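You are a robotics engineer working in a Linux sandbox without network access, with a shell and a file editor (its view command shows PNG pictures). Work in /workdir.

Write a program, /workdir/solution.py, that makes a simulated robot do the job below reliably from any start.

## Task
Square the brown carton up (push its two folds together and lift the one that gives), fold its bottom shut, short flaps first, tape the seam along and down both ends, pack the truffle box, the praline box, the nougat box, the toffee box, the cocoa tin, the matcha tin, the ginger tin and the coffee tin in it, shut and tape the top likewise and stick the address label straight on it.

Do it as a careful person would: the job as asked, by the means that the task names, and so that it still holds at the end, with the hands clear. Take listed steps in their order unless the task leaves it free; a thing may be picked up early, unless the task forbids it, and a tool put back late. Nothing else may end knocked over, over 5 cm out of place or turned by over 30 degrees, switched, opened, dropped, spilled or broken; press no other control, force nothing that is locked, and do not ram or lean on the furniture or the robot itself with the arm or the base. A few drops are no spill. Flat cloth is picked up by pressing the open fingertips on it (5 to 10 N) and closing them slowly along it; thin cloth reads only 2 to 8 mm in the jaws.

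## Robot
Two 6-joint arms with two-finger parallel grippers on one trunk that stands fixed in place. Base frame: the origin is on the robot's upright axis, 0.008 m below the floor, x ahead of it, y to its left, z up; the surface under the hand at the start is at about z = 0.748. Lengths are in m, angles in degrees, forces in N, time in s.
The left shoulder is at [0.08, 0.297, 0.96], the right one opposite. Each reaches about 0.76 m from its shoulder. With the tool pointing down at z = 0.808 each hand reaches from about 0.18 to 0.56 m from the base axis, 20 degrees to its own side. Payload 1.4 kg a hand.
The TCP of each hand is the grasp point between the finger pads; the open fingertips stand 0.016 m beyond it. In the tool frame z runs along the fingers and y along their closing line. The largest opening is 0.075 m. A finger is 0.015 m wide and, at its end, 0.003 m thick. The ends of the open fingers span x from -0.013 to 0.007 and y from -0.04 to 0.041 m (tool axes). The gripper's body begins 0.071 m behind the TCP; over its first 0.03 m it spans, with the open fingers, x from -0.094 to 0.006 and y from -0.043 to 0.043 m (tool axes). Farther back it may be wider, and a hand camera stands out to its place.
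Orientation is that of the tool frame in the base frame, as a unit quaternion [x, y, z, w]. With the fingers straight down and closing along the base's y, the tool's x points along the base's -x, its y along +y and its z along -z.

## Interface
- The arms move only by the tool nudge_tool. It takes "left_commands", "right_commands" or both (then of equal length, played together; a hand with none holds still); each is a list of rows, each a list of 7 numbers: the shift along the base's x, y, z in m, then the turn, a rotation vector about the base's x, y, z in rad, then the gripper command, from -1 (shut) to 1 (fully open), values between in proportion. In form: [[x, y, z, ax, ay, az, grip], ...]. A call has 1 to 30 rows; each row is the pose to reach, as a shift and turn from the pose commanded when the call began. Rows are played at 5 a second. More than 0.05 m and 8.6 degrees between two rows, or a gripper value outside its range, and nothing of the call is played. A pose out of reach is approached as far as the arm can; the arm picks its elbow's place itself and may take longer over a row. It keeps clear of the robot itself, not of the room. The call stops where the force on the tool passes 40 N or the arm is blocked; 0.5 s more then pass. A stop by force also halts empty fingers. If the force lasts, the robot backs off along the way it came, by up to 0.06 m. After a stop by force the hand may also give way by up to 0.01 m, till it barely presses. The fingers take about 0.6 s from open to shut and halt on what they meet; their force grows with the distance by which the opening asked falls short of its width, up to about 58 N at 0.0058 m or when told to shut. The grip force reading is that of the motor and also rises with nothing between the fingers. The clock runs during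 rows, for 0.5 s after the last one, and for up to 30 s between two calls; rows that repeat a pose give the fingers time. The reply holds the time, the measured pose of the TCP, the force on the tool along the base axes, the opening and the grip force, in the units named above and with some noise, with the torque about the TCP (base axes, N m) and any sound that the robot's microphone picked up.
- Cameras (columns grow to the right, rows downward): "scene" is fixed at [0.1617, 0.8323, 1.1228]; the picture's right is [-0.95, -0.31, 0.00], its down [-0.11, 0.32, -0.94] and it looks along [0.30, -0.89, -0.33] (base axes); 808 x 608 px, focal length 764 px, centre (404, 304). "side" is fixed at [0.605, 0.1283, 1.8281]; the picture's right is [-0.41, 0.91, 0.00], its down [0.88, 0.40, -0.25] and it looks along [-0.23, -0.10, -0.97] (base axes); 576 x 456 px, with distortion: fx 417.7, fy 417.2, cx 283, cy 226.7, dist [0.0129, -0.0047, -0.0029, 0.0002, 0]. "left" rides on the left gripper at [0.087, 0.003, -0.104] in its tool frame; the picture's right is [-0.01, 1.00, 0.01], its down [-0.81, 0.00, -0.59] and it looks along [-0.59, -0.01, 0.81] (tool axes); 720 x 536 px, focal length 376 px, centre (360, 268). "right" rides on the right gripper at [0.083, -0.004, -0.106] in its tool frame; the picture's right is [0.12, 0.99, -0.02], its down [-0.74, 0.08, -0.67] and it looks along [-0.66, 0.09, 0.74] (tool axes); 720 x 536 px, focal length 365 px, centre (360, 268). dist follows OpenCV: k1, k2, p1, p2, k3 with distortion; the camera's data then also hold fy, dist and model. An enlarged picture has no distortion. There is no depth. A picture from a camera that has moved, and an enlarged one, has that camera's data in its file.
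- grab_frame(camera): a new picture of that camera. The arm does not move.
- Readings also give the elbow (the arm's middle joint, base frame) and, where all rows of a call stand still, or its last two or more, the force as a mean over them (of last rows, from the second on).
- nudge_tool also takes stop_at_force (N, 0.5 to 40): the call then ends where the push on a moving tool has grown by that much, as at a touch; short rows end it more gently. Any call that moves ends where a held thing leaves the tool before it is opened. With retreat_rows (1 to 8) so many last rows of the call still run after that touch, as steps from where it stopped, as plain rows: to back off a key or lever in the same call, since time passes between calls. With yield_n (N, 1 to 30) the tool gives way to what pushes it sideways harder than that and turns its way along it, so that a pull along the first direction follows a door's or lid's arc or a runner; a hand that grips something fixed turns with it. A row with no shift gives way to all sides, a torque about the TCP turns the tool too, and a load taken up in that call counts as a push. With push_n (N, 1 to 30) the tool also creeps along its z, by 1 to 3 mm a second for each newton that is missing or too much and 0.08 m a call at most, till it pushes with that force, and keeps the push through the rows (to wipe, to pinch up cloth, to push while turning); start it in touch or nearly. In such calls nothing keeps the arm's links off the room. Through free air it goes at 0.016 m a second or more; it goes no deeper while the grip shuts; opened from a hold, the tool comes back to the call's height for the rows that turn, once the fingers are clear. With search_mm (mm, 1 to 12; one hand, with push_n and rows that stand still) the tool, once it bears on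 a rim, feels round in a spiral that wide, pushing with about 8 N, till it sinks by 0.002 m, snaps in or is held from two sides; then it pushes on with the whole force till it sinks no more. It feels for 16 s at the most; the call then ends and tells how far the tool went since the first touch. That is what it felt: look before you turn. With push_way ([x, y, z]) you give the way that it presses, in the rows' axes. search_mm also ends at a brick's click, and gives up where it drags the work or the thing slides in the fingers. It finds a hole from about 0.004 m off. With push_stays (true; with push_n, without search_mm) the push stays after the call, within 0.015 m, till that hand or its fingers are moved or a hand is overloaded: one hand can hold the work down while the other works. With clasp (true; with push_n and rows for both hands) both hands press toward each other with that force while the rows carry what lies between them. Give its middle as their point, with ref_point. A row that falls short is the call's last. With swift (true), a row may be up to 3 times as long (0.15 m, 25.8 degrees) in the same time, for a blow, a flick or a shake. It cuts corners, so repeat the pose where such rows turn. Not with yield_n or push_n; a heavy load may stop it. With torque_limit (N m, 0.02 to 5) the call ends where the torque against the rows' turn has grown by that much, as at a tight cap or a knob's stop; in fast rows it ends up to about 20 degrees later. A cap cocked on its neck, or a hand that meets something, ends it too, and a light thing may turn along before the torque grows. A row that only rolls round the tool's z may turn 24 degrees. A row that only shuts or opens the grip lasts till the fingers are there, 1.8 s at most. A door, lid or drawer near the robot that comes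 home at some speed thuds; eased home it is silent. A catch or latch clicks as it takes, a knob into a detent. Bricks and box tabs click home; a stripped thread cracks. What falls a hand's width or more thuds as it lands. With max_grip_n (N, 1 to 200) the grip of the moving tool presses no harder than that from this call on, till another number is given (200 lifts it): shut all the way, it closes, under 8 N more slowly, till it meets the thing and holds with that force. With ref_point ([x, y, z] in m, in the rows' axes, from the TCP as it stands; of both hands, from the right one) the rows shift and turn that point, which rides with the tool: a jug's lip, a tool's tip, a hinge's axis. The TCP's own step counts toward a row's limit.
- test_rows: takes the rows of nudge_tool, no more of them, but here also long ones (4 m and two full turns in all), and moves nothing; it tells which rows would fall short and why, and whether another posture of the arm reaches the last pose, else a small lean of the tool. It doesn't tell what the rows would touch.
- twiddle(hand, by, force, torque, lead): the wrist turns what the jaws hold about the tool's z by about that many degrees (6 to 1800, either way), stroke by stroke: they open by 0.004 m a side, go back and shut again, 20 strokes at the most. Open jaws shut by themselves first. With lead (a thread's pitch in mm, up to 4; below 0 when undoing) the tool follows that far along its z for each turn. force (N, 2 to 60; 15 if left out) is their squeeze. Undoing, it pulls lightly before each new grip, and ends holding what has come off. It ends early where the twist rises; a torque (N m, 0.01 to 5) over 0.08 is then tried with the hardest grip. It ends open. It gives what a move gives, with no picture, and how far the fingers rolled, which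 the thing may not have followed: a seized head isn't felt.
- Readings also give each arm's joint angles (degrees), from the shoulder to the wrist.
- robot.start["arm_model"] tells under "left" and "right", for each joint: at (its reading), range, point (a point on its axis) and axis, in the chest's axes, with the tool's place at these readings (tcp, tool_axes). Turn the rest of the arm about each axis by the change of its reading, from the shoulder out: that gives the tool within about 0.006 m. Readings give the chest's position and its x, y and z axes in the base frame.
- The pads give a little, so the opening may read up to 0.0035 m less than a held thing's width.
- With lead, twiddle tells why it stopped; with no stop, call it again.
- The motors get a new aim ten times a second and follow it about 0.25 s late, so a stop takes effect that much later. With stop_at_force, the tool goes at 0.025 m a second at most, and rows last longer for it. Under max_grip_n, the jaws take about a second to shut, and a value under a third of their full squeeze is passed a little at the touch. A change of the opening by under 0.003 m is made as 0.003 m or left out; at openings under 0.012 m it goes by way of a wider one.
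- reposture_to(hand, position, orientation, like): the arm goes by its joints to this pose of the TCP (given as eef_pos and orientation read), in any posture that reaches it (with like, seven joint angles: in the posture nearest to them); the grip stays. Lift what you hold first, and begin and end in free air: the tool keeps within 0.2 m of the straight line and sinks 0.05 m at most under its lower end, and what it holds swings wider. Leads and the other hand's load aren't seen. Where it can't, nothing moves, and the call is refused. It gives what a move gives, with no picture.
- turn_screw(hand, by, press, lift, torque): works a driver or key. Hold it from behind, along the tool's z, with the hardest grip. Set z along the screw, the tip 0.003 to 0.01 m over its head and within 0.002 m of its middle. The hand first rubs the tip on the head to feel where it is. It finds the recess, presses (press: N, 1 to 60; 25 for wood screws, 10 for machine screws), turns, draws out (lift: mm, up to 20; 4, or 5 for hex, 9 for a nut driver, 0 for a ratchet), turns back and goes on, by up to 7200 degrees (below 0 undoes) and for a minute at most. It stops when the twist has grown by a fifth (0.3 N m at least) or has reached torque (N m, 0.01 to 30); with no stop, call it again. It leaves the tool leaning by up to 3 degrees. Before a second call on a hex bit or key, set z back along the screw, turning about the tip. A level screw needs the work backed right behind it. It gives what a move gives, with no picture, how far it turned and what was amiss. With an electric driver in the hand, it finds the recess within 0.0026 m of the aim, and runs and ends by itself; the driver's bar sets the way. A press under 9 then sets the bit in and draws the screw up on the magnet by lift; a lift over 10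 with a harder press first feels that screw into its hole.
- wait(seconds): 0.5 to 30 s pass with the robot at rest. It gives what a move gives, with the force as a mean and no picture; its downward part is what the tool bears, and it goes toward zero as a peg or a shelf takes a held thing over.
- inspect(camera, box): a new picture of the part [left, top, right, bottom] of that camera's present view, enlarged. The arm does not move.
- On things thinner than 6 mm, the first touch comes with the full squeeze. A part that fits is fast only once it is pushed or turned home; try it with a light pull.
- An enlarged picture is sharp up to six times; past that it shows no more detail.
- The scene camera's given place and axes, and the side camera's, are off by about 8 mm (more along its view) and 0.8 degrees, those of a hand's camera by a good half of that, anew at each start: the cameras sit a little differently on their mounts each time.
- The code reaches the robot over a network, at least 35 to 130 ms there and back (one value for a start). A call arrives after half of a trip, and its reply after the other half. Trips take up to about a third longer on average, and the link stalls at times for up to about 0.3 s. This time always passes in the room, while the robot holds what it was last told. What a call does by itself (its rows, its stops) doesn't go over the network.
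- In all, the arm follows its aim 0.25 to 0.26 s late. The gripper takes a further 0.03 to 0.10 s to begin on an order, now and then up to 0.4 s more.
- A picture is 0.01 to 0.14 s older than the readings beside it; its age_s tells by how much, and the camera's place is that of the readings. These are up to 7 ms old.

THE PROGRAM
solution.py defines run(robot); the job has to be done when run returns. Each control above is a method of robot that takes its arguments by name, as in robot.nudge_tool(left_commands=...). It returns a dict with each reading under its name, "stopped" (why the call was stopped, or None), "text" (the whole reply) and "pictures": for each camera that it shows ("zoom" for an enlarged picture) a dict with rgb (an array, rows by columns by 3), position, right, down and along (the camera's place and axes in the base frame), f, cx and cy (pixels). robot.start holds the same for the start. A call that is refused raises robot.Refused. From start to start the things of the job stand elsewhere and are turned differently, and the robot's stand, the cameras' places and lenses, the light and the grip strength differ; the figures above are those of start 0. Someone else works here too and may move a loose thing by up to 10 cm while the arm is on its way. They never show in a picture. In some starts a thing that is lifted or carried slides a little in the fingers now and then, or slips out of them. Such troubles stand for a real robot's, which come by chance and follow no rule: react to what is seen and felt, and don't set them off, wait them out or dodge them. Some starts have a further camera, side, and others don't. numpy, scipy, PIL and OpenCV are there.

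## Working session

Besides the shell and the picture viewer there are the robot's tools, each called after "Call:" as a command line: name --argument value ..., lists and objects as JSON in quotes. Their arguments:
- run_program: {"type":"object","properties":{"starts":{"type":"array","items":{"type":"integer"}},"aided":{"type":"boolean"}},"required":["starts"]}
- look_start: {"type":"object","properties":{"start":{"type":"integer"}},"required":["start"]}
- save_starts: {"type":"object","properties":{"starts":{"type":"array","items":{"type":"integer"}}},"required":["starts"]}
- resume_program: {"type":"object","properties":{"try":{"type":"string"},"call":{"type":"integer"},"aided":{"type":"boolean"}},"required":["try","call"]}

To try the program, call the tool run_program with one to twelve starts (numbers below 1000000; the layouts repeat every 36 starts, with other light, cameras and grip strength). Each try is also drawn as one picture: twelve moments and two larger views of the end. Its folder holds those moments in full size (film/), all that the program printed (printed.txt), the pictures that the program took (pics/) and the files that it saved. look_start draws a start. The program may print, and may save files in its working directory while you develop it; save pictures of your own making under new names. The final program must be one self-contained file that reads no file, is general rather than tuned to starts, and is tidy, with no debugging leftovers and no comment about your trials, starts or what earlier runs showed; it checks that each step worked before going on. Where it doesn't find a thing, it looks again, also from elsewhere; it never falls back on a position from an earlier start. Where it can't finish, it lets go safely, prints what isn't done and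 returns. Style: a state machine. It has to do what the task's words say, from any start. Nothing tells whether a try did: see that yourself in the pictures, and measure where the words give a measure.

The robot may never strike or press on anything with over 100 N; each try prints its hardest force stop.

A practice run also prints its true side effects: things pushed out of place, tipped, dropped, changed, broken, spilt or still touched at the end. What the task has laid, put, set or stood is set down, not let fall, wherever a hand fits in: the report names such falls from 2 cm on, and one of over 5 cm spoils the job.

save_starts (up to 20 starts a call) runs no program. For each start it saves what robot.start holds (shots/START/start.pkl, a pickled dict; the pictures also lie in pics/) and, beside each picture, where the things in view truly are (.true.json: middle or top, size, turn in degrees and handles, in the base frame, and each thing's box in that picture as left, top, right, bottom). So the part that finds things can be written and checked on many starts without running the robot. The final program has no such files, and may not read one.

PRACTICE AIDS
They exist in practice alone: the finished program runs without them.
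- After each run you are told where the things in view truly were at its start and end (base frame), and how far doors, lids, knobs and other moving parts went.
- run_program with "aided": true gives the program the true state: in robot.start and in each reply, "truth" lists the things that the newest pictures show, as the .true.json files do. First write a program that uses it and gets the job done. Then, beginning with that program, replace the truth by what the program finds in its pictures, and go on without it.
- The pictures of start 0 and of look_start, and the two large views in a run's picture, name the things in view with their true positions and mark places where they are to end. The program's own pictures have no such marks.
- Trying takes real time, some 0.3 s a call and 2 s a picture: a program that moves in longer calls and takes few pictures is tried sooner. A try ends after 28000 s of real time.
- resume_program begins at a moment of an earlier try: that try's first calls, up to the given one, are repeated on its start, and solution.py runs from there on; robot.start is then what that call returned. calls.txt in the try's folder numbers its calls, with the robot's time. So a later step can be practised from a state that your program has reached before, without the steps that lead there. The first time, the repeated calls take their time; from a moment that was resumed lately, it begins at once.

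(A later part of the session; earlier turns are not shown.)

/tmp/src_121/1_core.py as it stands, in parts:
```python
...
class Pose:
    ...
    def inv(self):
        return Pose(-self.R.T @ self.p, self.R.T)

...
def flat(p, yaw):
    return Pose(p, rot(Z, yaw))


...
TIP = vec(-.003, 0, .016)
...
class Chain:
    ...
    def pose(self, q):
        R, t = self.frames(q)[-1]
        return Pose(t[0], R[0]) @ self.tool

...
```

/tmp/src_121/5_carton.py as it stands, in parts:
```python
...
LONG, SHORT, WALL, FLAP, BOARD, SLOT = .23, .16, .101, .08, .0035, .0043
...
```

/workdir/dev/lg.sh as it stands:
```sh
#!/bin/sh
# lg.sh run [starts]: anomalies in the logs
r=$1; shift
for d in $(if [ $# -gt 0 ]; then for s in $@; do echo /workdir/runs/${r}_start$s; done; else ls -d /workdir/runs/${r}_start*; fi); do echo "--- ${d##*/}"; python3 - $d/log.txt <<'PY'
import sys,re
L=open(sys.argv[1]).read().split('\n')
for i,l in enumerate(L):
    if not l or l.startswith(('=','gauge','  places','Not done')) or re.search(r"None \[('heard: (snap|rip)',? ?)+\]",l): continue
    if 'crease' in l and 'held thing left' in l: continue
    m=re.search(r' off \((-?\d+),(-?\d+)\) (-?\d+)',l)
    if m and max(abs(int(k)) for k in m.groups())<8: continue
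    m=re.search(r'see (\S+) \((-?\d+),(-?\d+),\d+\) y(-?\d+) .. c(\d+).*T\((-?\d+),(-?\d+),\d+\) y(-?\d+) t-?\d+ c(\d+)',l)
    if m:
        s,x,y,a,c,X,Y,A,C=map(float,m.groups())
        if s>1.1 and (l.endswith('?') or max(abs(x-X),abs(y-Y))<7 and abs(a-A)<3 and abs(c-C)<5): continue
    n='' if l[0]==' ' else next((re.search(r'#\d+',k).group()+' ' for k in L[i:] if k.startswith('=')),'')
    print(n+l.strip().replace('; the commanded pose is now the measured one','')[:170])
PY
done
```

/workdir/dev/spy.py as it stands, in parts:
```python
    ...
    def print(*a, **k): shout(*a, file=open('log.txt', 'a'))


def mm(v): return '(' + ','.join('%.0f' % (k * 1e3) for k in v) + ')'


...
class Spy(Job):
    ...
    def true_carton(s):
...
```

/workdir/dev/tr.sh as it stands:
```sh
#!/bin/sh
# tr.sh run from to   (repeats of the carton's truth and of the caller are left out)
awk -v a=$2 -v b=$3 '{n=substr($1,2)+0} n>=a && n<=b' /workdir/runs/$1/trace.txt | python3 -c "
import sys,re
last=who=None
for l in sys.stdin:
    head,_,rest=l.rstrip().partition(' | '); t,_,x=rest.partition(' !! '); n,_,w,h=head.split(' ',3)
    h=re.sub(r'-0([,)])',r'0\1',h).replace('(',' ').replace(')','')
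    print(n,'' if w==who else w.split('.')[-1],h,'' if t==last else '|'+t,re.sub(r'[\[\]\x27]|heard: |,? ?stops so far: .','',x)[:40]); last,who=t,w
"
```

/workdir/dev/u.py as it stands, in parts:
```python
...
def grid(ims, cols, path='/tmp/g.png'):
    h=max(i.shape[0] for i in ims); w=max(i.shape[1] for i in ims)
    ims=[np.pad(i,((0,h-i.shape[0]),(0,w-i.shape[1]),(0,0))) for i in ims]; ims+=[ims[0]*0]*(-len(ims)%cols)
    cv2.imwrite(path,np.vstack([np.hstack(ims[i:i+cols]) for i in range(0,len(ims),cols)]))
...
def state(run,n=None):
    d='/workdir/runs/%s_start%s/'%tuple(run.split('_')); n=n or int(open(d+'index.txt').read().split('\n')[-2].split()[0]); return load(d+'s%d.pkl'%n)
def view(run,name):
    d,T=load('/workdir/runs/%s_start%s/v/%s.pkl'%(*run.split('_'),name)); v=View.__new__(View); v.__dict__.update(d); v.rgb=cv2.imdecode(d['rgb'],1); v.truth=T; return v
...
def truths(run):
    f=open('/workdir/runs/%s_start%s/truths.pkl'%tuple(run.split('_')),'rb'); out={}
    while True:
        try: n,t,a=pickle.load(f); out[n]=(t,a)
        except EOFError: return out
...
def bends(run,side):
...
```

```bash
cd /workdir; ls runs | tail -15; d=$(ls -d runs/*121_start384*); ls $d/v | tail -30; grep -n "^#79[0-9]\|^#8[0-9][0-9]" $d/log.txt | head -40; grep -n "def edge_plan" -A22 src/6_plans.py; grep -n "def confirm_carton" -A22 src/7_cell.py; grep -n "^def \|^class " dev/u.py
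```

```text
118_start23
119_start25
120_start19
121_start370
121_start375
121_start378
121_start379
121_start384
121_start385
121_start386
121_start387
121_start389
121_start391
121_start393
121_start395
797l.pkl
798r.pkl
799s.pkl
802l.pkl
803r.pkl
804s.pkl
810l.pkl
811r.pkl
812s.pkl
815l.pkl
816r.pkl
817s.pkl
823l.pkl
824r.pkl
825s.pkl
828l.pkl
829r.pkl
830s.pkl
836l.pkl
837r.pkl
838s.pkl
83l.pkl
841l.pkl
842r.pkl
843s.pkl
84r.pkl
85s.pkl
8l.pkl
99l.pkl
9r.pkl
187:def edge_plan(side, start=0):
188-    """In the carton's frame: the fingertips lie across a flap's free edge and press it down along its arc."""
189-    carton = Carton(folds=dict.fromkeys(ENDS, 95 * (side in SIDES)) | {'front': 45 * (side == 'back')})
190-    hinge, half = carton.hinge(side)
191-    force, lowest = (9, -.045) if side in ENDS else (13, .003)
192-    arc = [(rot(Y, -a) @ vec(BOARD * min(.5 + a / 60, 1), 0, FLAP) + X * .008 * (a / 52) ** 2, np.interp(a, (25, 52), (force, 4)))
193-           for a in [start] + [a for a in (6, 13, 22, 32, 42, 52) if a > start + 4]]
194-    points = [(arc[0][0] + Z * .014, 0), *arc, *((vec(-.056, 0, z), 4) for z in np.linspace(.03, lowest, 5 if side in ENDS else 3))]
195-    ways = ((abs(lean) / 300 + abs(off) * 2 + abs(skew) / 120,
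196-             [Aim(tip_at(p + vec(.005 * (turn < 0), off, 0), rot(Z, skew) @ rot(X, lean) @ frame(-Z, turn * X)), -Z * f).within(hinge)
197-              for p, f in points])
198-            for turn, lean, skew, off in product((1, -1)[:1 + (side in SIDES)], range(-40, 41, 10), range(-30, 31, 15), np.linspace(-.5, .5, 5) * half))
199-    return Plan(ways, 0, carton.blocks([side]))
200-
201-
202-@cache
203-def keeping_plan(end, side):
204-    """In the carton's frame: the fingertips come between the long flaps and keep a short one down while one of those closes."""
205-    carton = Carton(folds=dict.fromkeys(ENDS, 90))
206-    sweep = [Block(carton.flap(side, fold) @ Pose(Z * FLAP / 2), (BOARD, LONG / 2, FLAP / 2)) for fold in (20, 40)]
207-    sign, ways = vec(1 if end == 'right' else -1, 1 if side == 'front' else -1, 1), []
208-    for R, x, y in product(ATTITUDES, (.047, .065, .08), (0, .025, .045)):
209-        aim = touch(sign * (x, y, -.004), R, -Z, 1)
228:    def confirm_carton(self, hand=None, within=.016):
229-        """With the hands where they are, make sure that the carton has stayed in its place. Returns it as one of them sees it.
230-
231-        A difference that comes again after a new measurement lies with the cameras, so more is allowed then.
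232-        """
233-        views = {arm: self.look(arm) for arm in (*self.arms, None) if not arm or arm.held is not self.gun}
234-        quality, carton, cameras = self.fit_carton(list(views.values()), self.carton)
235-        if quality < .95 - .07 * self.doubts or np.abs(carton.points() - self.carton.points())[:, :2].max() > within + .006 * self.doubts:
236-            self.doubts += 1
237-            raise Trouble('the carton has shifted')
238-        self.doubts, carton = 0, carton.changed(views[hand].pose @ cameras[views[hand]].inv() @ carton.pose)
239-        return carton.placed(vec(*carton.foot[:2], self.table.z), carton.pose.yaw, carton.lying)
240-
241-    def move(self, arm, pose, opening=None, swept=None):
242-        """Bring one hand to a pose. The other one makes way if it is idle. The gun may sag, so it passes the feeder high up."""
243-        other, goals = self.other(arm), {arm: pose}
244-        swept = swept or arm.balls(arm.solve(pose)[0], arm.hand(opening))
245-        if not other.busy and gap_between(swept, other.balls())[0] < .02:
246-            goals[other] = raised(other, other.side * 35)
247-        sag = [Block(block.pose + Z * .08, block.half) for block in self.feeder.blocks()] if arm.held is self.gun else []
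248-        self.travel(goals, self.blocks(), {arm: opening}, shunned=sag)
249-
250-    def approach(self, *steps, opening=None):
7:def start_of(n): return pickle.load(open(f'/workdir/shots/{n}/start.pkl','rb'))
8:def arms_of(n):
10:def survey_views(n, arms, names=None, run='059'):
17:def truth_of(n): return pickle.load(open(f'/workdir/runs/059_start{n}/truth.pkl','rb'))
18:def grid(ims, cols, path='/tmp/g.png'):
22:def drawn(found, w=400, crop=False):
31:def show(fits, cols=3, w=500, crop=False):
33:def calibrated(n):
41:def state(run,n=None):
43:def view(run,name):
45:def why(arm,pose,blocks,opening=.045,hand=None):
49:def unfolded(v,c,px=2000):
57:def truths(run):
62:def inside(run, calls, n0=None):
74:def labels(run, a, b):
81:def stows(run):
93:def fits_of(run):
100:def cfit(views,guess,z):
104:def jumps(run):
118:def bends(run,side):
132:def packed(run,n):
135:def placings(run):
146:def tape_checks(pat):
152:def end_patch(job,views,side,px=1100):
156:def true_c(job,truth,guess):
158:def sightings(pat):
165:def refit(run,n,pose,folds,F={}):
173:def cropped(v,c,w=400):
176:def bend_calls(pat):
184:def shoves(pat):
201:def gun_offsets(pat):
214:def tips(pat):
228:def pivots(run):
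240:def nearest(run,n,k=3):
249:def run_of(n): return '%d_%d'%(114 if n<26 else 116,n)
250:def surveyed(run):
257:def topview(V,z):
262:def true_of(n):
268:def plot(j,zone=None,cartons=(),px=700):
```

```bash
cd /workdir; sed -n 18,62p dev/u.py; sed -n 156,175p dev/u.py; grep -n "def fit_carton" -A22 src/7_cell.py; dev/q <<'E'
from u import *
V=[view('121_384',n) for n in ('802l','803r','804s','797l','798r','799s')]
grid([cv2.resize(v.rgb,(640,480)) for v in V],3)
E
```

```text
def grid(ims, cols, path='/tmp/g.png'):
    h=max(i.shape[0] for i in ims); w=max(i.shape[1] for i in ims)
    ims=[np.pad(i,((0,h-i.shape[0]),(0,w-i.shape[1]),(0,0))) for i in ims]; ims+=[ims[0]*0]*(-len(ims)%cols)
    cv2.imwrite(path,np.vstack([np.hstack(ims[i:i+cols]) for i in range(0,len(ims),cols)]))
def drawn(found, w=400, crop=False):
    m,off,pl=found; v=m.view; im=v.rgb[:,:,::-1]; o=np.zeros(2)
    if crop:
        c=(m.pixels.max(0)+m.pixels.min(0))/2; r=max((m.pixels.max(0)-m.pixels.min(0))*(.5,.67))+15; o=c-(r,r*.75)
        im=cv2.getRectSubPix(np.ascontiguousarray(im),(int(2*r),int(1.5*r)),tuple(map(float,c))); o=c-(np.array(im.shape[1::-1])-1)/2
    s=w/im.shape[1]; im=cv2.resize(im,None,fx=s,fy=s,interpolation=cv2.INTER_AREA if s<1 else cv2.INTER_CUBIC)
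    for p,f,t in zip((m.pixels-o+.5)*s-.5,off,pl):
        cv2.circle(im,tuple(np.round(p*8).astype(int).tolist()),9,(0,255,0) if t>.4 and abs(f)<1.5 else (0,0,255) if t>.4 else (255,0,0),-1,cv2.LINE_AA,3)
    cv2.putText(im,getattr(v,'name',''),(3,14),0,.5,(0,255,255),1); return im
def show(fits, cols=3, w=500, crop=False):
    grid([drawn(f,w,crop) for fit in (fits if isinstance(fits,list) else [fits]) for f in fit.found],cols)
def calibrated(n):
    x=pickle.load(open('/workdir/dev/cal.pkl','rb'))[n]; arms=arms_of(n)
    arms[0].calibrate(x[4:19]); arms[1].calibrate(x[19:34]); V=survey_views(n,arms)
    for v in V:
        if not v.arm: v.pose=v.given@twist(x[34:])
    T=truth_of(n); t=T['brown carton']; G=flat(x[:3],x[3])@flat(vec(*t['centre'])-Z*BOARD/2,t['yaw']).inv()
    return arms,V,x,{k:flat(G@t['centre'],t['yaw']) for k,t in T.items() if 'yaw' in t and 'centre' in t}
exec(compile(open('/workdir/dev/spy.py').read(),'/workdir/dev/spy.py','exec'))
def state(run,n=None):
    d='/workdir/runs/%s_start%s/'%tuple(run.split('_')); n=n or int(open(d+'index.txt').read().split('\n')[-2].split()[0]); return load(d+'s%d.pkl'%n)
def view(run,name):
    d,T=load('/workdir/runs/%s_start%s/v/%s.pkl'%(*run.split('_'),name)); v=View.__new__(View); v.__dict__.update(d); v.rgb=cv2.imdecode(d['rgb'],1); v.truth=T; return v
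def why(arm,pose,blocks,opening=.045,hand=None):
    q,m=arm.solve(pose); S=Space(arm.chain,hand_balls(opening) if hand is None else hand,blocks); c,r=arm.chain.balls(q,S.hand); r=r+S.slack
    g=sorted(((b.distance(c[0,3:])-r[3:]).min(),i,int((b.distance(c[0,3:])-r[3:]).argmin())+3-len(arm.chain.link)) for i,b in enumerate(S.blocks))[:2]
    return 'm%.0f q%s '%(m,np.degrees(q).round().astype(int))+' '.join('gap%.0f blk%s ball%d'%(a*1e3,mm(S.blocks[i].pose.p),k) for a,i,k in g)
def unfolded(v,c,px=2000):
    """picture of left wall, top and right wall laid flat"""
    s,y=np.meshgrid(np.arange(-.225,.225,1/px),np.arange(.085,-.085,-1/px)); h=LONG/2+BOARD
    P=c.pose@np.column_stack([np.clip(s,-h,h).ravel(),y.ravel(),(BOARD-np.maximum(np.abs(s)-h,0)).ravel()])
    uv=v.project(P)[0] if isinstance(v.project(P),tuple) else v.project(P)
    im=cv2.remap(v.rgb[:,:,::-1],uv[:,:2].reshape(*s.shape,2).astype(np.float32),None,cv2.INTER_LINEAR)
    for k in (-h-.05,-h,h,h+.05): cv2.line(im,(int((k+.225)*px),0),(int((k+.225)*px),25),(255,255,0),1); cv2.line(im,(int((k+.225)*px),im.shape[0]),(int((k+.225)*px),im.shape[0]-25),(255,255,0),1)
    return im
def truths(run):
    f=open('/workdir/runs/%s_start%s/truths.pkl'%tuple(run.split('_')),'rb'); out={}
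    while True:
        try: n,t,a=pickle.load(f); out[n]=(t,a)
        except EOFError: return out
def inside(run, calls, n0=None):
def true_c(job,truth,guess):
    job.truth=truth; job.carton=guess; m,yaw,_,corner,f,_=job.true_carton(); return guess.changed(None,corner,**f).placed(vec(*m[:2],job.table.z),yaw,guess.lying)
def sightings(pat):
    """(run, n, views with fitted cameras, fitted carton, true folds) of each see"""
    import re
    for f in sorted(glob.glob('/workdir/runs/%s/log.txt'%pat)):
        run=f.split('/')[-2].replace('_start','_')
        for m in re.finditer(r'#(\d+) see (\S+) \((\S+),(\S+),\S+\) y(\S+) UP c(\d+) f(\S+) \| T.* t(\d+) c\d+ f([-\d/]+)',open(f).read()):
            yield run,int(m[1]),float(m[2]),[float(k) for k in m.groups()[2:6]],[float(k) for k in m[7].split('/')],[float(k) for k in m[9].split('/')]
def refit(run,n,pose,folds,F={}):
    if run not in F: F.clear(); F[run]=fits_of(run)
    names,guess,z,*_=[k for k in F[run] if k[0][-1]=='%ds'%n][0]
    V=[view(run,k) for k in names]; V[-1].doubt=V[-1].doubt*len(V)
    g=guess.changed(None,pose[3],**dict(zip(guess.folds,folds))).placed(vec(pose[0]/1e3,pose[1]/1e3,z),pose[2])
    fit=cfit(V,g,z); x=fit.x
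    for v in V: v.pose=fit.cameras[v]
    return V,g.changed(None,x[4],**dict(zip(g.folds,x[5:]))).placed(x[:3],x[3]),fit
def cropped(v,c,w=400):
    p=v.project(c.changed(right=0).points()); m=(p.max(0)+p.min(0))/2; r=max(p.max(0)-p.min(0))*.52
    return cv2.resize(cv2.getRectSubPix(np.ascontiguousarray(v.rgb[:,:,::-1]),(int(2*r),int(2*r)),tuple(map(float,m))),(w,w),interpolation=cv2.INTER_CUBIC)
177:    def fit_carton(self, views, guess, handicap=0.):
178-        """How well the pictures bear out a carton near a guess (over 1 where they do), that carton and the cameras' places."""
179-        def carton(x):
180-            return guess.changed(None, x[4], **dict(zip(guess.folds, x[5:]))).placed(x[:3], x[3], guess.lying)
181-
182-        fit = Fit(lambda x: carton(x).solids(), [*guess.middle[:2], self.table.z, guess.pose.yaw, guess.corner, *guess.folds.values()],
183-                  [.02, .02, .002, 8, .01 if guess.closed else 12, 6, 6, 6, 6], views, (36, 24, 16, 10, 6, 4, 3))
184-        return fit.overlap(BROWN) + .4 * fit.share - handicap, carton(fit.x), fit.cameras
185-
186-    def seek_carton(self, views, carton):
187-        """Guesses of such a carton anywhere on the table, standing or lying."""
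188-        rigid, guesses = carton.closed or min(carton.folds.values()) > 45, []
189-        for lying, corner in ((False, 90), (True, 90))[:1 + carton.closed] if rigid else ((False, 80), (True, 75), (True, 35), (True, 3)):
190-            model = carton.changed(None, corner).placed(vec(0, 0, 0), 0, lying)
191-            high = model.points().max(0)
192-            brown, outline = votes(views, BROWN, self.table.z + high[2] * .6), oblong(-1, 1, -1, 1) * high[:2]
193-            probes, allowed = [(brown, filled(outline * .85), 1), (brown, border(outline * 1.2), -.5)], self.in_sight(views, high[2] * .6)
194-            for yaws in np.arange(-180, 0, 6).reshape(5 if corner > 45 else 3, -1):
195-                place, yaw, _ = seek(probes, yaws, allowed)
196-                guesses.append(model.placed(place + Z * self.table.z, carton.pose.yaw + wrap(yaw - carton.pose.yaw, 180), lying))
197-        return guesses
198-
199-    def see_carton(self, *others):
```

View /tmp/g.png

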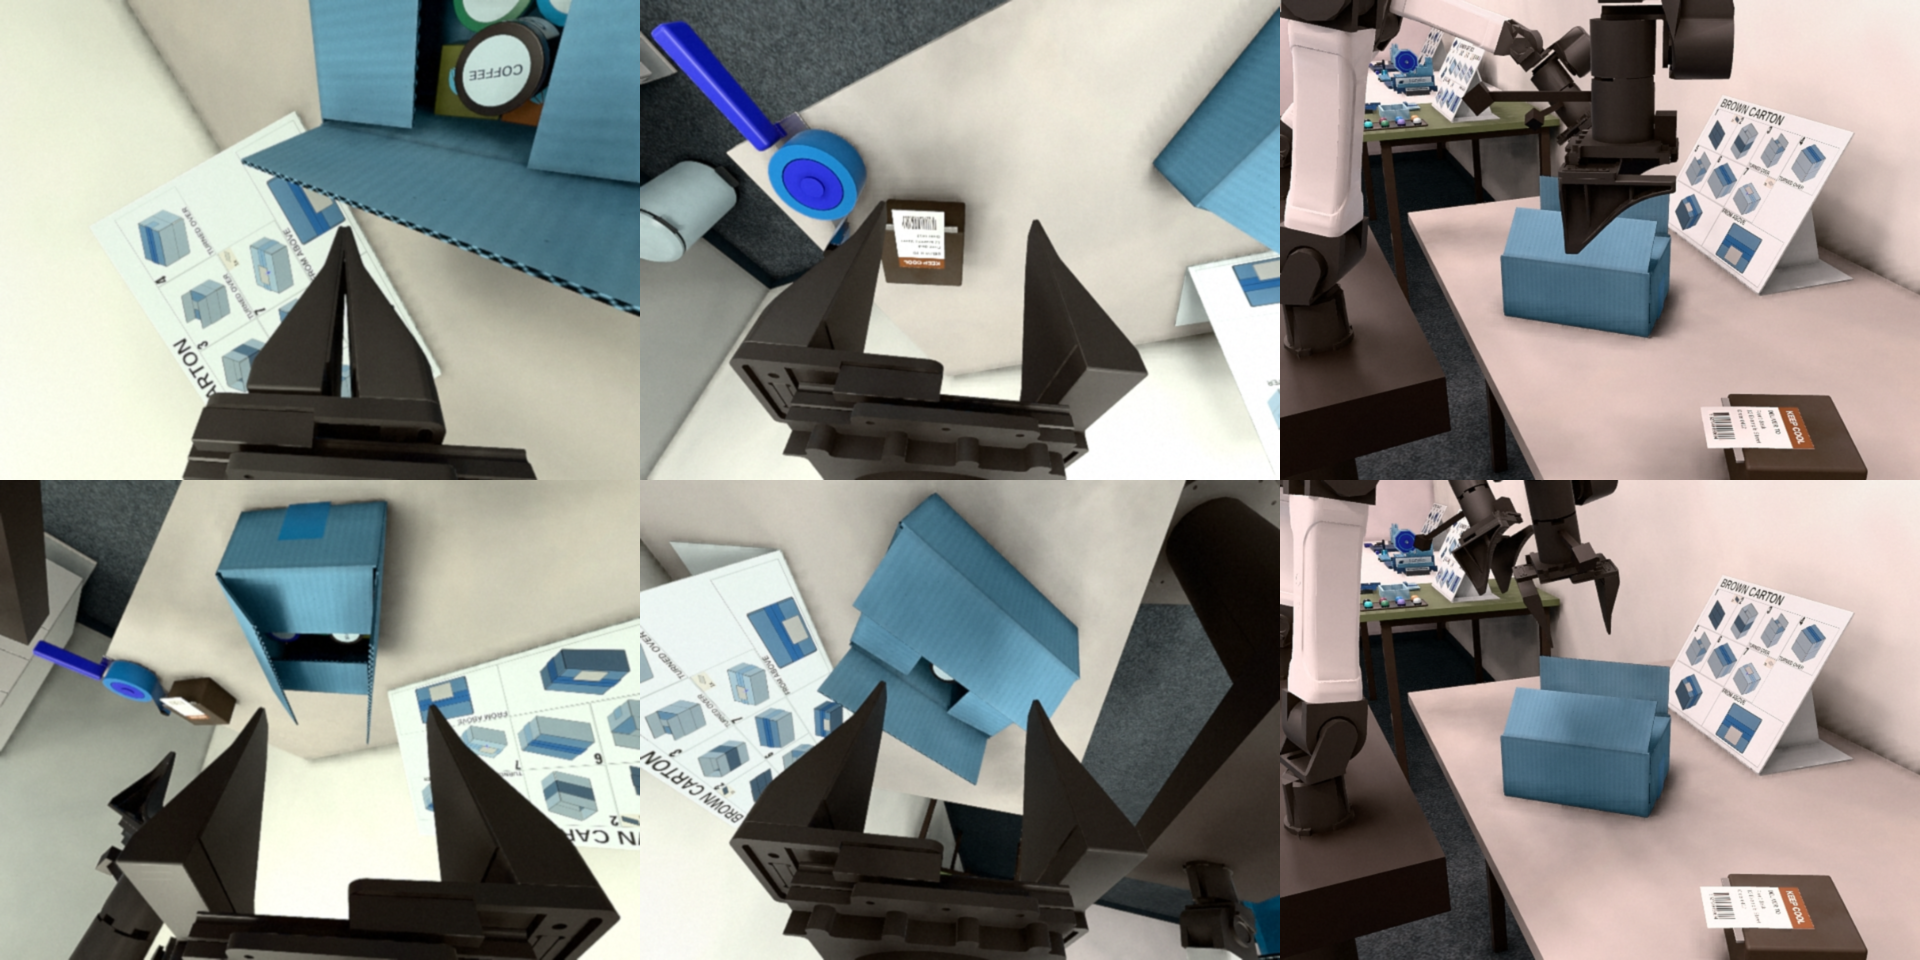

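```bash
cd /workdir; grep -n "def tip_at" -A6 src/*.py; grep -n "^TIP\|TIP =" src/*.py; grep -n "def hand_balls" -A22 src/1_core.py; sed -n 118,131p dev/u.py; sed -n 176,183p dev/u.py; grep -n "def true_carton" -A25 dev/spy.py
```

```text
src/1_core.py:116:def tip_at(point, R, tip=TIP):
src/1_core.py-117-    return Pose(point - R @ tip, R)
src/1_core.py-118-
src/1_core.py-119-
src/1_core.py-120-def hand_balls(opening):
src/1_core.py-121-    """Balls (x, y, z, radius) that fill the gripper, in tool axes."""
src/1_core.py-122-    balls = []
src/1_core.py:112:TIP = vec(-.003, 0, .016)
src/6_plans.py:15:FINGER_TIP = np.array([(x, y, .016) for x in (-.013, .007) for y in (-.0023, .0023)])
120:def hand_balls(opening):
121-    """Balls (x, y, z, radius) that fill the gripper, in tool axes."""
122-    balls = []
123-    for z, xs, out, r in ((.011, (-.008, .002), .002, .005), (0, (-.009, .001), .003, .007),
124-                          (-.018, (-.022, -.002), .005, .010), (-.038, (-.048, -.026, -.005), .008, .013),
125-                          (-.058, (-.082, -.055, -.03, -.007), .011, .014)):
126-        balls += [(x, s * (opening / 2 + out), z, r) for x in xs for s in (1, -1)]
127-    balls += [(x, y, -.086, .023) for x in (-.075, -.044, -.013) for y in (-.024, .024)]
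128-    balls += [(-.044, 0, -.125, .04), (-.044, 0, -.166, .042), (.095, 0, -.118, .019)]
129-    balls += [(x, 0, -.125, .009) for x in (.01, .03, .05, .07)]
130-    return np.array(balls)
131-
132-
133-class Chain:
134-    """One arm: base yaw, three pitch joints, wrist yaw and roll."""
135-    USED = [0, 1, 3, 4, 5, 6]
136-    LEVEL = np.radians([0, 0, 90, 0, 90, 0])
137-
138-    def __init__(self, model, chest):
139-        used = self.USED
140-        self.limits = np.radians(model['range'])[used]
141-        self.zero = np.radians(model['at'])[used]
142-        self.points = chest @ np.array(model['point'])[used]
def bends(run,side):
    T=truths(run); job=state(run); L=[l.split() for l in open('/workdir/runs/%s_start%s/trace.txt'%tuple(run.split('_')))]
    seq=[]
    for l in L+[['#0','','']]:
        n=int(l[0][1:])
        if l[2]=='fold.bend':
            job.truth=T[n][0]; m,yaw,_,_,f,_=job.true_carton(); i=int(l[3][0]=='r'); C=flat(m+Z*WALL/2,yaw).inv(); p=C@job.arms[i].chain.pose(T[n][1][i][0])
            seq.append((n,p,f,l[3][0]))
        elif seq:
            y=(seq[0][1]@TIP)[1]
            if (y>.06 if side=='back' else y<-.06):
                s=np.sign(y); p=seq[0][1]
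                print(run,seq[0][0],seq[0][3],'x%.0f'%((p@TIP)[0]*1e3),'z',np.round(p.R[:2,2]*57).astype(int),'cam',np.round(p.R[:2,0]*(1,s),1),' '.join('%.0f:%.0f,%.0f'%(f[side],((p@TIP)[1]*s-.08+.08*sin(f[side]))*1e3,((p@TIP)[2]-.08*cos(f[side]))*1e3) for n,p,f,_ in seq[:-1]))
            seq=[]
def bend_calls(pat):
    for f in sorted(glob.glob('/workdir/runs/%s/trace.txt'%pat)):
        run=f.split('/')[-2].replace('_start','_'); last=0
        for l in open(f):
            l=l.split(); n=int(l[0][1:])
            if l[2].endswith('.bend'):
                if n>last+3 and os.path.exists(f[:-9]+'v/%ds.pkl'%(n-1)): yield run,n,l[3][0],l[4]
                last=n
68:    def true_carton(s):
69-        T, c = s.truth, s.carton
70-        if c is None or 'brown carton back wall' not in T: return None
71-        middle = s.G @ ((vec(*T['brown carton']['centre']) + T['brown carton back wall']['centre']) / 2)
72-        flaps = [t for k, t in T.items() if k.endswith('flap')]
73-        yaw = c.pose.yaw + wrap(T['brown carton']['yaw'] + s.G.yaw - c.pose.yaw, 180)
74-        c = c.placed(vec(*middle[:2], s.table.z), yaw, c.lying)
75-        near = {k: min(flaps, key=lambda t: norm(s.G @ vec(*t['pivot']) - c.hinge(k)[0].p)) for k in c.folds}
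76-        return middle, yaw, T['brown carton']['tilt'], T['brown carton left wall']['now'], {k: t['now'] for k, t in near.items()}, near
77-
78-    def carton_truth(s):
79-        try:
80-            middle, yaw, tilt, corner, folds, _ = s.true_carton()
81-            return 'T%s y%.0f t%.0f c%.0f f%s' % (mm(middle - Z * s.table.z), yaw, tilt, corner, '/'.join('%.0f' % f for f in folds.values())) + '?' * (s.n - min(s.truth[k]['n'] for k in ('brown carton', 'brown carton back wall', 'brown carton left wall')) > 3)
82-        except Exception:
83-            return ''
84-
85-    def look(s, arm=None):
86-        view = super().look(arm); view.name = '%d%s' % (s.n, arm.name[0] if arm else 's')
87-        d = dict(view.__dict__, rgb=cv2.imencode('.png', view.rgb, [cv2.IMWRITE_PNG_COMPRESSION, 1])[1], arm=arm and arm.name)
88-        os.makedirs('v', exist_ok=True); open('v/%s.pkl' % view.name, 'wb').write(dumps((d, s.truth)))
89-        return view
90-
91-    def calibrate(s):
92-        views = super().calibrate()
93-        t = s.truth.get('brown carton')
```

```bash
cd /workdir; dev/q <<'E'
from u import *
for n in (384,385,386,391,393,370,387,379,378,389,395,375):
    for side in ('back',):
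        try: bends('121_%d'%n,side)
        except Exception as e: print(n,'err',repr(e))
E
```

```text
(no output)
```

```bash
cd /workdir; dev/lg.sh 121 385 386 391 393 370 387 379 378 389 395 375 | grep -v "bare 0\|slip (\| see " | cut -c1-200
```

```text
--- 121_start385
#51 prepare: the nougat box was not where it had been
#473 pack: the truffle box has shifted
#583 pack: the toffee box has shifted
The carton is packed, taped and labelled.
--- 121_start386
#544 pack: something lies where the truffle box is to go
#647 pack: the cocoa tin slipped from the jaws
#666 MOVED cocoa tin by (-18,-6,1)
!! 1001 slide.back_off None ['stopped in row 6 (right hand): the held thing left the tool; the commanded pose is now the']
The carton is packed, taped and labelled.
--- 121_start391
#82 matcha tin off (8,-2) 0
!! 418 pinch.nip None ['stopped in row 6 (right hand): the held thing left the tool; the commanded pose is now the']
#435 pack: the praline box slipped from the jaws
#455 MOVED praline box by (-17,-5,-1)
The carton is packed, taped and labelled.
--- 121_start393
#81 prepare: the ginger tin slipped from the jaws
#100 MOVED ginger tin by (-5,-48,-0)
#556 pack: the nougat box slipped from the jaws
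#576 MOVED nougat box by (-46,-39,0)
!! 947 slide.back_off None ['stopped in row 1 (right hand): the held thing left the tool; the commanded pose is now the']
The carton is packed, taped and labelled.
--- 121_start370
#488 pack: the nougat box slipped from the jaws
#508 MOVED nougat box by (-63,43,-1)
#513 pack: the nougat box is not in the jaws
#530 MOVED nougat box by (-35,83,1)
#625 pack: the cocoa tin slipped from the jaws
#727 pack: the coffee tin slipped from the jaws
#745 MOVED coffee tin by (-15,105,-0)
The carton is packed, taped and labelled.
--- 121_start387
!! 137 pinch.nip None ['stopped in row 6 (right hand): the held thing left the tool; the commanded pose is now the']
!! 141 carry_toward.unpinch out of reach ["right hand out of reach, approached as far as the arm can: row 1 (row 1: the arm can't tak"]
#352 gather: the cocoa tin was not where it had been
#984 tape gun off (8,-0) 0
The carton is packed, taped and labelled.
--- 121_start379
#294 fold: the carton is not to be made out
#309 take_stock: the carton is not to be made out
#324 take_stock: the carton is not to be made out
!! 571 pinch.nip None ['stopped in row 6 (right hand): the held thing left the tool; the commanded pose is now the']
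!! 1066 slide.back_off None ['stopped in row 4 (left hand): the held thing left the tool; the commanded pose is now the ']
The carton is packed, taped and labelled.
--- 121_start378
!! 110 pinch.nip None ['stopped in row 6 (right hand): the held thing left the tool; the commanded pose is now the']
#365 tape: the tape gun slid in the jaws
#621 pack: the truffle box slipped from the jaws
#704 pack: the cocoa tin was not where it had been
The carton is packed, taped and labelled.
--- 121_start389
#43 praline box off (1,-5) 21
#46 matcha tin off (9,-2) 0
#368 toffee box off (8,0) -1
#381 praline box off (11,-1) -1
#381 gather: the praline box has shifted
#403 praline box off (10,4) -1
#410 praline box off (11,-0) -1
#425 ginger tin off (13,4) 0
#425 gather: the ginger tin has shifted
#445 coffee tin off (10,-2) 0
#451 coffee tin off (12,-3) 0
#457 coffee tin off (9,-5) 0
#471 ginger tin off (11,4) 0
#477 ginger tin off (12,-1) 0
#483 ginger tin off (12,-1) 0
!! 549 pinch.nip None ['stopped in row 6 (right hand): the held thing left the tool; the commanded pose is now the']
#591 toffee box off (8,4) -1
!! 1050 slide.back_off None ['stopped in row 5 (left hand): the held thing left the tool; the commanded pose is now the ']
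The carton is packed, taped and labelled.
--- 121_start395
#87 prepare: the praline box slipped from the jaws
#109 prepare: the praline box has shifted
The carton is packed, taped and labelled.
--- 121_start375
!! 133 pinch.nip None ['stopped in row 6 (left hand): the held thing left the tool; the commanded pose is now the ']
#436 matcha tin off (9,-2) 0
#442 matcha tin off (9,-4) 0
#517 pack: the truffle box has shifted
The carton is packed, taped and labelled.
```

```bash
cd /workdir; sed -i "s/if l\[2\]=='fold.bend':/if l[2].endswith('.bend'):/" dev/u.py; dev/q <<'E'
from u import *
for n in (384,385,386,391,393,370,387,379,378,389,395,375):
    for side in ('back',):
        try: bends('121_%d'%n,side)
        except Exception as e: print(n,'err',repr(e))
E
```

```text
121_384 238 l x-5 z [37  1] cam [ 0. -1.] -1:7,2 2:6,-2 9:5,-2 25:6,-0 33:6,1 36:6,2 39:5,2 53:7,1 88:13,1 90:12,2
121_384 805 l x-5 z [34  0] cam [-0. -1.] 
121_384 818 l x-4 z [35  0] cam [-0. -1.] 
121_384 831 l x-4 z [35  0] cam [-0. -1.] 
121_384 844 l x-4 z [35  0] cam [-0. -1.] 
121_385 297 l x1 z [37  0] cam [ 0. -1.] 1:6,1 1:3,-5 1:-6,-5 1:-16,-7 1:-40,-17 1:-44,-17 1:-46,-18 1:-63,-45 1:-69,-68 1:-70,-79
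121_385 868 l x0 z [28  0] cam [ 0. -1.] 0:5,2 1:5,-3 8:4,-3 17:4,-2 32:4,-1 43:5,1 46:6,2 63:7,2 76:9,1 90:23,2
121_386 271 l x-0 z [37  0] cam [ 0. -1.] -7:11,-1 -4:8,-5 6:8,-5 19:9,-5 22:8,-3 38:9,-1 43:8,-0 61:11,-1 81:10,-1 90:10,-0
121_386 858 l x1 z [36  0] cam [ 0. -1.] 0:4,-1 1:3,-6 7:3,-5 18:3,-4 39:5,-2 42:6,-1 40:5,-0 51:8,-0 71:11,-1 87:28,-2
121_391 253 l x-3 z [37  0] cam [ 0. -1.] 0:10,1 0:5,-4 0:-3,-4 0:-13,-6 0:-28,-10 0:-38,-14 0:-48,-21 0:-60,-42 0:-68,-71 0:-68,-79
121_391 799 l x1 z [36  0] cam [ 0. -1.] 0:6,1 1:6,-4 7:5,-3 18:5,-3 36:7,-1 42:9,1 38:6,2 52:9,1 78:21,-0 87:32,0
121_393 330 l x1 z [37  0] cam [ 0. -1.] -2:7,4 -2:4,-2 2:3,-2 12:2,-2 27:4,1 38:5,2 46:6,4 66:6,4 90:5,4 90:4,4
121_393 848 l x-1 z [37  0] cam [-0. -1.] 0:6,4 0:4,-2 6:3,-2 14:2,-1 28:3,1 41:4,2 41:3,4 63:8,3 76:24,1 86:31,2
121_370 270 l x2 z [37  0] cam [ 0. -1.] 1:7,0 3:6,-6 7:5,-6 14:4,-5 23:2,-4 31:2,-2 43:3,-0 65:9,-0 84:8,-0 90:9,-0
121_370 927 l x-5 z [28  0] cam [ 0. -1.] 0:6,1 3:5,-5 8:5,-5 15:4,-4 39:6,-2 40:6,-0 38:4,0 57:7,-0 77:12,0 86:30,-2
121_387 265 l x-2 z [37  1] cam [ 0. -1.] 1:9,1 4:9,-3 11:8,-3 23:8,-2 51:14,0 47:14,2 46:11,3 55:9,3 72:10,2 90:10,2
121_387 825 l x-1 z [37  0] cam [-0. -1.] -1:6,2 2:5,-2 10:5,-2 23:6,-1 42:9,1 43:9,2 39:8,3 55:8,2 74:14,2 85:33,-0
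121_379 415 l x2 z [37  0] cam [ 0. -1.] 1:7,0 3:7,-5 8:6,-5 14:5,-5 30:5,-4 35:6,-2 40:5,-0 62:8,-0 86:8,-0 90:9,-1
121_379 914 l x-3 z [36  1] cam [ 0. -1.] 0:6,1 3:4,-5 10:4,-4 19:4,-4 47:7,-1 43:8,0 40:8,1 50:9,1 72:11,0 87:29,-1
121_378 275 l x-2 z [37  1] cam [ 0. -1.] 1:9,2 3:9,-4 8:7,-4 16:6,-3 34:8,-1 38:8,0 38:7,1 60:11,1 81:11,1 90:10,1
121_378 953 l x3 z [36  0] cam [ 0. -1.] 0:7,2 1:5,-4 8:5,-4 16:4,-3 31:5,-1 36:6,0 38:4,2 66:7,2 74:12,2 90:13,2
121_389 274 l x0 z [38  0] cam [-0. -1.] 2:15,4 2:7,-2 2:-1,-2 2:-11,-4 2:-35,-14 2:-43,-20 2:-45,-19 2:-59,-43 2:-66,-69 2:-64,-76
121_389 899 l x2 z [36  0] cam [-0. -1.] 0:8,5 0:5,-1 8:4,-1 15:3,-0 33:4,2 37:4,3 41:3,5 65:7,5 74:10,4 90:26,4
121_395 313 l x-0 z [37  0] cam [ 0. -1.] -3:6,1 -3:3,-4 2:2,-5 10:2,-4 15:1,-3 34:2,-1 42:2,0 64:5,1 89:4,1 90:2,1
121_395 849 l x1 z [28  0] cam [-0. -1.] 1:6,1 5:5,-3 13:4,-3 29:4,-1 39:5,0 44:4,1 60:7,1 76:9,1 90:23,1
121_375 312 l x-4 z [36  0] cam [-0. -1.] 1:13,0 1:12,-5 1:-0,-5 1:-20,-8 1:-32,-12 1:-43,-18 1:-43,-16 1:-52,-28 1:-67,-67 1:-68,-80
121_375 871 l x-3 z [36  0] cam [-0. -1.] 0:3,1 2:3,-4 10:3,-4 18:3,-3 37:5,-1 40:6,1 39:2,1 60:5,1 76:8,1 89:12,1
```

```bash
cd /workdir; grep "^#2[6-9][0-9] \|^#3[0-5][0-9] " runs/121_start379/log.txt | cut -c1-220; sed -n 199,227p src/7_cell.py
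```

```text
    def see_carton(self, *others):
        """Look at the carton from both sides and measure it, beginning at the thought state and at other likely ones."""
        carton, arms = self.carton, [arm for arm in self.arms if not arm.held]
        for outward, enough in ((-5, 1.04), (20, 1), (5, .97)):
            target, halos, goals = carton.points().mean(0), [guess.halo() for guess in (carton, *others)], {}
            blocks = self.blocks() + halos[:1] + [Block(Pose((.5, np.clip(target[1], -.08, .08), 1)), (.5, .03, .5))]
            for arm in arms:
                Q, usual = self.viewpoints(arm, target, (.36, .42), blocks), arm.solve(raised(arm, arm.side * outward, 20, .3, 1.1))[0]
                goals[arm] = arm.chain.pose(Q[np.linalg.norm((Q - usual) * (2, 1, 1, 1, 1, .5), axis=1).argmin()])
            self.travel(goals, self.blocks(), Arm.FULL, shunned=halos)
            *_, scene = views = [self.look(arm) for arm in arms] + [self.look()]
            scene.doubt = scene.doubt * (1 + len(arms))
            fits = [self.fit_carton(views, guess) for guess in dict.fromkeys((self.carton, carton, *others))]
            if max(fit[0] for fit in fits) < 1.13:
                kinds = {guess.closed: guess for guess in (*others, self.carton)}.values()
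                fits += [self.fit_carton(views, guess) for kind in kinds for guess in self.seek_carton(views, kind)]
                fits.append(self.fit_carton(views, max(fits, key=lambda fit: fit[0])[1]))
            for side in carton.folds:
                low, high = np.percentile([guess.folds[side] for guess in (self.carton, *others)], (0, 100))
                if high - low > 10:
                    best = max(fits, key=lambda fit: fit[0])[1]
                    fits += [self.fit_carton(views, best.changed(**{side: fold}), .04) for fold in np.arange(low, min(high - 5, 65), 14)]
            quality, carton, cameras = max(fits, key=lambda fit: fit[0])
            if quality > enough:
                self.carton, self.views, self.scene_error = carton, views, scene.given.inv() @ cameras[scene]
                scene.pose = cameras[scene]
                return carton
        raise Trouble('the carton is not to be made out')
```

```bash
cd /workdir; dev/q <<'E'
from u import *
ims=[]
for run,n in (('121_384',805),('121_384',818),('121_384',238),('121_385',868),('121_386',858),('121_389',274),('121_375',312),('121_389',899)):
    job=state(run); T=truths(run); job.truth=T[n][0]; m,yaw,_,_,f,_=job.true_carton(); C=flat(m+Z*WALL/2,yaw).inv()
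    p=C@job.left.chain.pose(T[n][1][0][0]); p0=C@job.left.chain.pose(T[n-4][1][0][0])
    print(run,n,mm(p0@TIP),mm(p@TIP),f['back'])
    v=view(run,'%dl'%(n-3)); ims.append(v.rgb[130:370,220:540,::-1])
grid([cv2.resize(i,None,fx=1.4,fy=1.4) for i in ims],4)
E
dev/tr.sh 121_start379 275 345 | cut -c1-200; grep -n "see \|made out" runs/121_start379/log.txt | sed -n 1,30p | cut -c1-200
```

```text
121_384 805 (4,89,96) (-5,88,68) -1.1
121_384 818 (4,88,95) (-4,88,68) 0.6
121_384 238 (-3,82,94) (-5,88,82) -1.1
121_385 868 (2,84,92) (0,84,82) 0.4
121_386 858 (3,86,94) (1,83,79) 0.5
121_389 274 (-2,91,94) (0,92,84) 2.2
121_375 312 (-1,96,94) (-4,91,80) 1.4
121_389 899 (2,87,93) (2,88,85) 0.1
#275 settle l 351,-130,262 e 1,-1,1 F -1,1,0 w0 |T(421,-139,132) y-44 t90 c88 f93/88/35/2? 
#279 bend l 347,-129,238 e -2,1,-9 F 0,-1,2 w0 |T(422,-137,132) y-47 t90 c88 f93/88/36/2? 
#280  l 339,-111,198 e -14,15,-44 F -2,-1,2 w0 |T(431,-130,132) y-57 t90 c88 f93/88/36/2? 
#281  l 352,-126,253 e 0,0,-8 F 1,0,-2 w0 |T(431,-130,132) y-57 t90 c88 f93/88/35/2? 
#283 travel l 356,89,279 e -1,1,-4 F -4,-1,-2 w75 r 321,-196,311 e 3,0,0 F 1,1,2 w75 |T(416,-139,132) y-80 t90 c88 f93/88/28/2 
#287  l 395,82,252 e -3,2,-1 F -2,0,0 w75 r 371,-190,316 e -1,0,2 F 1,0,0 w75 |T(416,-139,132) y-80 t90 c88 f93/88/28/-1? 
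#291  l 397,70,251 e 0,3,-2 F 0,1,0 w75 r 333,-196,297 e 1,0,-1 F 2,1,1 w75  
#295 draw_back l 397,71,250 e 0,1,-1 F 1,0,1 w75 r 333,-196,297 e 0,-1,0 F 0,0,0 w75  
#296  l 398,88,311 e -1,1,0 F -5,-1,-3 w75  
#297  r 327,-204,357 e -1,0,-1 F -1,2,-3 w75  
#298 travel l 356,90,281 e 0,3,-2 F 1,0,0 w75 r 318,-195,312 e 0,1,0 F -1,-1,0 w75  
#302  l 396,83,252 e 0,2,-1 F -1,1,0 w75 r 371,-189,315 e -1,0,1 F 3,-1,2 w75  
#306  l 398,68,251 e 1,2,-1 F 2,1,1 w75 r 334,-195,297 e 1,1,-1 F 1,0,1 w75  
#310 draw_back l 398,70,250 e 0,1,-1 F -1,0,0 w75 r 334,-195,296 e 0,0,0 F 0,0,0 w75  
#311  l 398,86,309 e -2,0,-2 F 0,-1,0 w75  
#312  r 328,-204,358 e 0,0,0 F -2,1,-4 w75  
#313 travel l 356,90,278 e 0,2,-5 F 1,0,0 w75 r 318,-196,312 e 0,0,0 F -2,0,-1 w75  
#317  l 395,83,252 e -2,2,-1 F -2,0,0 w75 r 370,-189,316 e -1,0,2 F 0,0,2 w75  
#321  l 396,66,250 e 0,1,-3 F 2,1,0 w75 r 334,-183,303 e 0,0,-2 F -2,-1,-2 w75  
#325 draw_back l 396,67,248 e 0,0,-2 F 2,0,1 w75 r 334,-184,303 e 0,-1,0 F 0,0,-1 w75  
#326  l 397,85,308 e -2,1,-2 F -2,0,-1 w75  
#327  r 329,-192,364 e 0,0,0 F -1,0,-3 w75  
#328 travel l 357,89,280 e 0,1,-3 F 3,1,1 w75 r 317,-197,311 e -1,-1,-1 F 2,0,1 w75  
#332 travel l 262,522,232 e 1,2,-1 F 1,1,0 w75  
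#334  l 341,332,129 e -1,0,-2 F 0,0,0 w75  
#337  l 304,284,185 e 0,0,-3 F 1,0,0 w75  
#339  l 196,470,202 e -3,1,-4 F 2,0,1 w75  
#342 travel l 485,-53,266 e 0,4,-2 F -3,2,-2 w45  
#343 settle l 486,-59,269 e 1,-1,1 F -2,2,0 w45  
9:  #93 see 1.27 (407,76,6) y-73 LY c2 f2/-1/-0/-2 | T(408,75,7) y-73 t0 c2 f-0/0/0/0
11:  #116 see 1.17 (391,127,75) y-73 LY c65 f2/-2/0/-2 | T(391,128,77) y-73 t0 c65 f0/0/0/0
13:  #128 see 1.21 (404,69,78) y-82 LY c70 f1/-2/1/-2 | T(403,71,79) y-81 t0 c70 f0/0/0/0
15:  #140 see 1.24 (433,70,80) y-86 LY c72 f1/-1/2/-1 | T(433,73,80) y-86 t0 c72 f0/0/0/0
17:  #155 see 1.23 (411,-110,131) y-45 UP c78 f1/1/-2/1 | T(411,-109,132) y-44 t90 c72 f0/-0/-3/0?
19:  #172 see 1.22 (418,-129,131) y-46 UP c94 f-1/1/-3/3 | T(417,-129,132) y-46 t90 c94 f0/-0/-3/1?
22:  #194 see 1.20 (435,-149,130) y-46 UP c88 f71/1/-1/-0 | T(434,-149,132) y-46 t90 c88 f70/-0/-3/1?
24:  #216 see 1.21 (421,-127,131) y-47 UP c88 f67/66/-3/-1 | T(421,-127,132) y-46 t90 c88 f65/66/-3/1?
27:  #233 see 1.21 (421,-131,131) y-44 UP c88 f93/66/-3/-1 | T(421,-131,132) y-43 t90 c88 f100/66/-3/1?
30:  #249 see 1.20 (422,-132,130) y-45 UP c88 f93/93/-2/-0 | T(421,-131,132) y-44 t90 c88 f93/93/-3/1?
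32:  #269 see 1.25 (422,-138,130) y-45 UP c88 f94/93/36/0 | T(421,-139,132) y-44 t90 c88 f93/88/35/2?
34:  #294 see 0.91 (446,-109,131) y-52 UP c92 f93/93/31/0 | T(416,-139,132) y-80 t90 c88 f93/88/28/-1?
35:fold: the carton is not to be made out
38:  #309 see 0.92 (442,-114,130) y-56 UP c94 f93/93/29/-1 | T(416,-139,132) y-80 t90 c88 f93/88/28/-1?
39:take_stock: the carton is not to be made out
42:  #324 see 0.84 (447,-116,130) y-49 UP c92 f94/93/32/-0 | T(416,-139,132) y-80 t90 c88 f93/88/28/-1?
43:take_stock: the carton is not to be made out
46:  #331 see 1.25 (416,-138,131) y-80 UP c89 f94/93/28/-2 | T(416,-139,132) y-80 t90 c88 f93/88/28/-1?
48:  #357 see 1.24 (416,-125,130) y-46 UP c88 f94/93/27/0 | T(416,-127,132) y-45 t90 c88 f93/88/28/1?
50:  #374 see 1.20 (389,-143,130) y-73 UP c88 f94/93/28/-2 | T(388,-144,132) y-73 t90 c88 f92/88/28/-1?
52:  #388 see 1.26 (416,-130,130) y-47 UP c88 f94/93/28/-1 | T(416,-130,132) y-46 t90 c88 f92/88/28/1?
54:  #409 see 1.25 (416,-128,130) y-48 UP c87 f94/93/45/-0 | T(416,-127,132) y-48 t90 c88 f92/89/44/1?
56:  #429 see 1.29 (431,-120,130) y-49 UP c88 f94/93/44/48 | T(431,-119,132) y-49 t90 c88 f92/89/44/46?
58:  #443 see 1.28 (417,-128,130) y-44 UP c88 f94/93/45/48 | T(417,-128,132) y-44 t90 c88 f92/89/44/46?
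66:  #505 see 1.25 (417,-128,130) y-44 UP c88 f90/90/90/92 | T(416,-128,132) y-44 t90 c88 f92/90/90/90?
72:  #534 see 1.26 (417,-128,130) y-44 UP c87 f90/90/90/93 | T(416,-128,132) y-44 t90 c88 f92/90/90/90?
74:  #548 see 1.25 (433,-131,131) y-75 UP c87 f90/90/89/91 | T(433,-131,132) y-74 t90 c88 f92/90/90/90?
76:  #562 see 1.15 (456,-131,84) y-73 LY c90 f-1/2/2/0 | T(459,-133,84) y-72 t0 c88 f-1/1/-1/0?
79:  #580 see 1.17 (423,48,54) y-119 UP c90 f4/-2/0/2 | T(424,53,53) y-119 t90 c88 f1/-1/-1/1?
94:  #800 see 1.18 (423,50,54) y-119 UP c90 f3/-2/0/2 | T(424,53,53) y-119 t90 c88 f0/-1/-1/1
```

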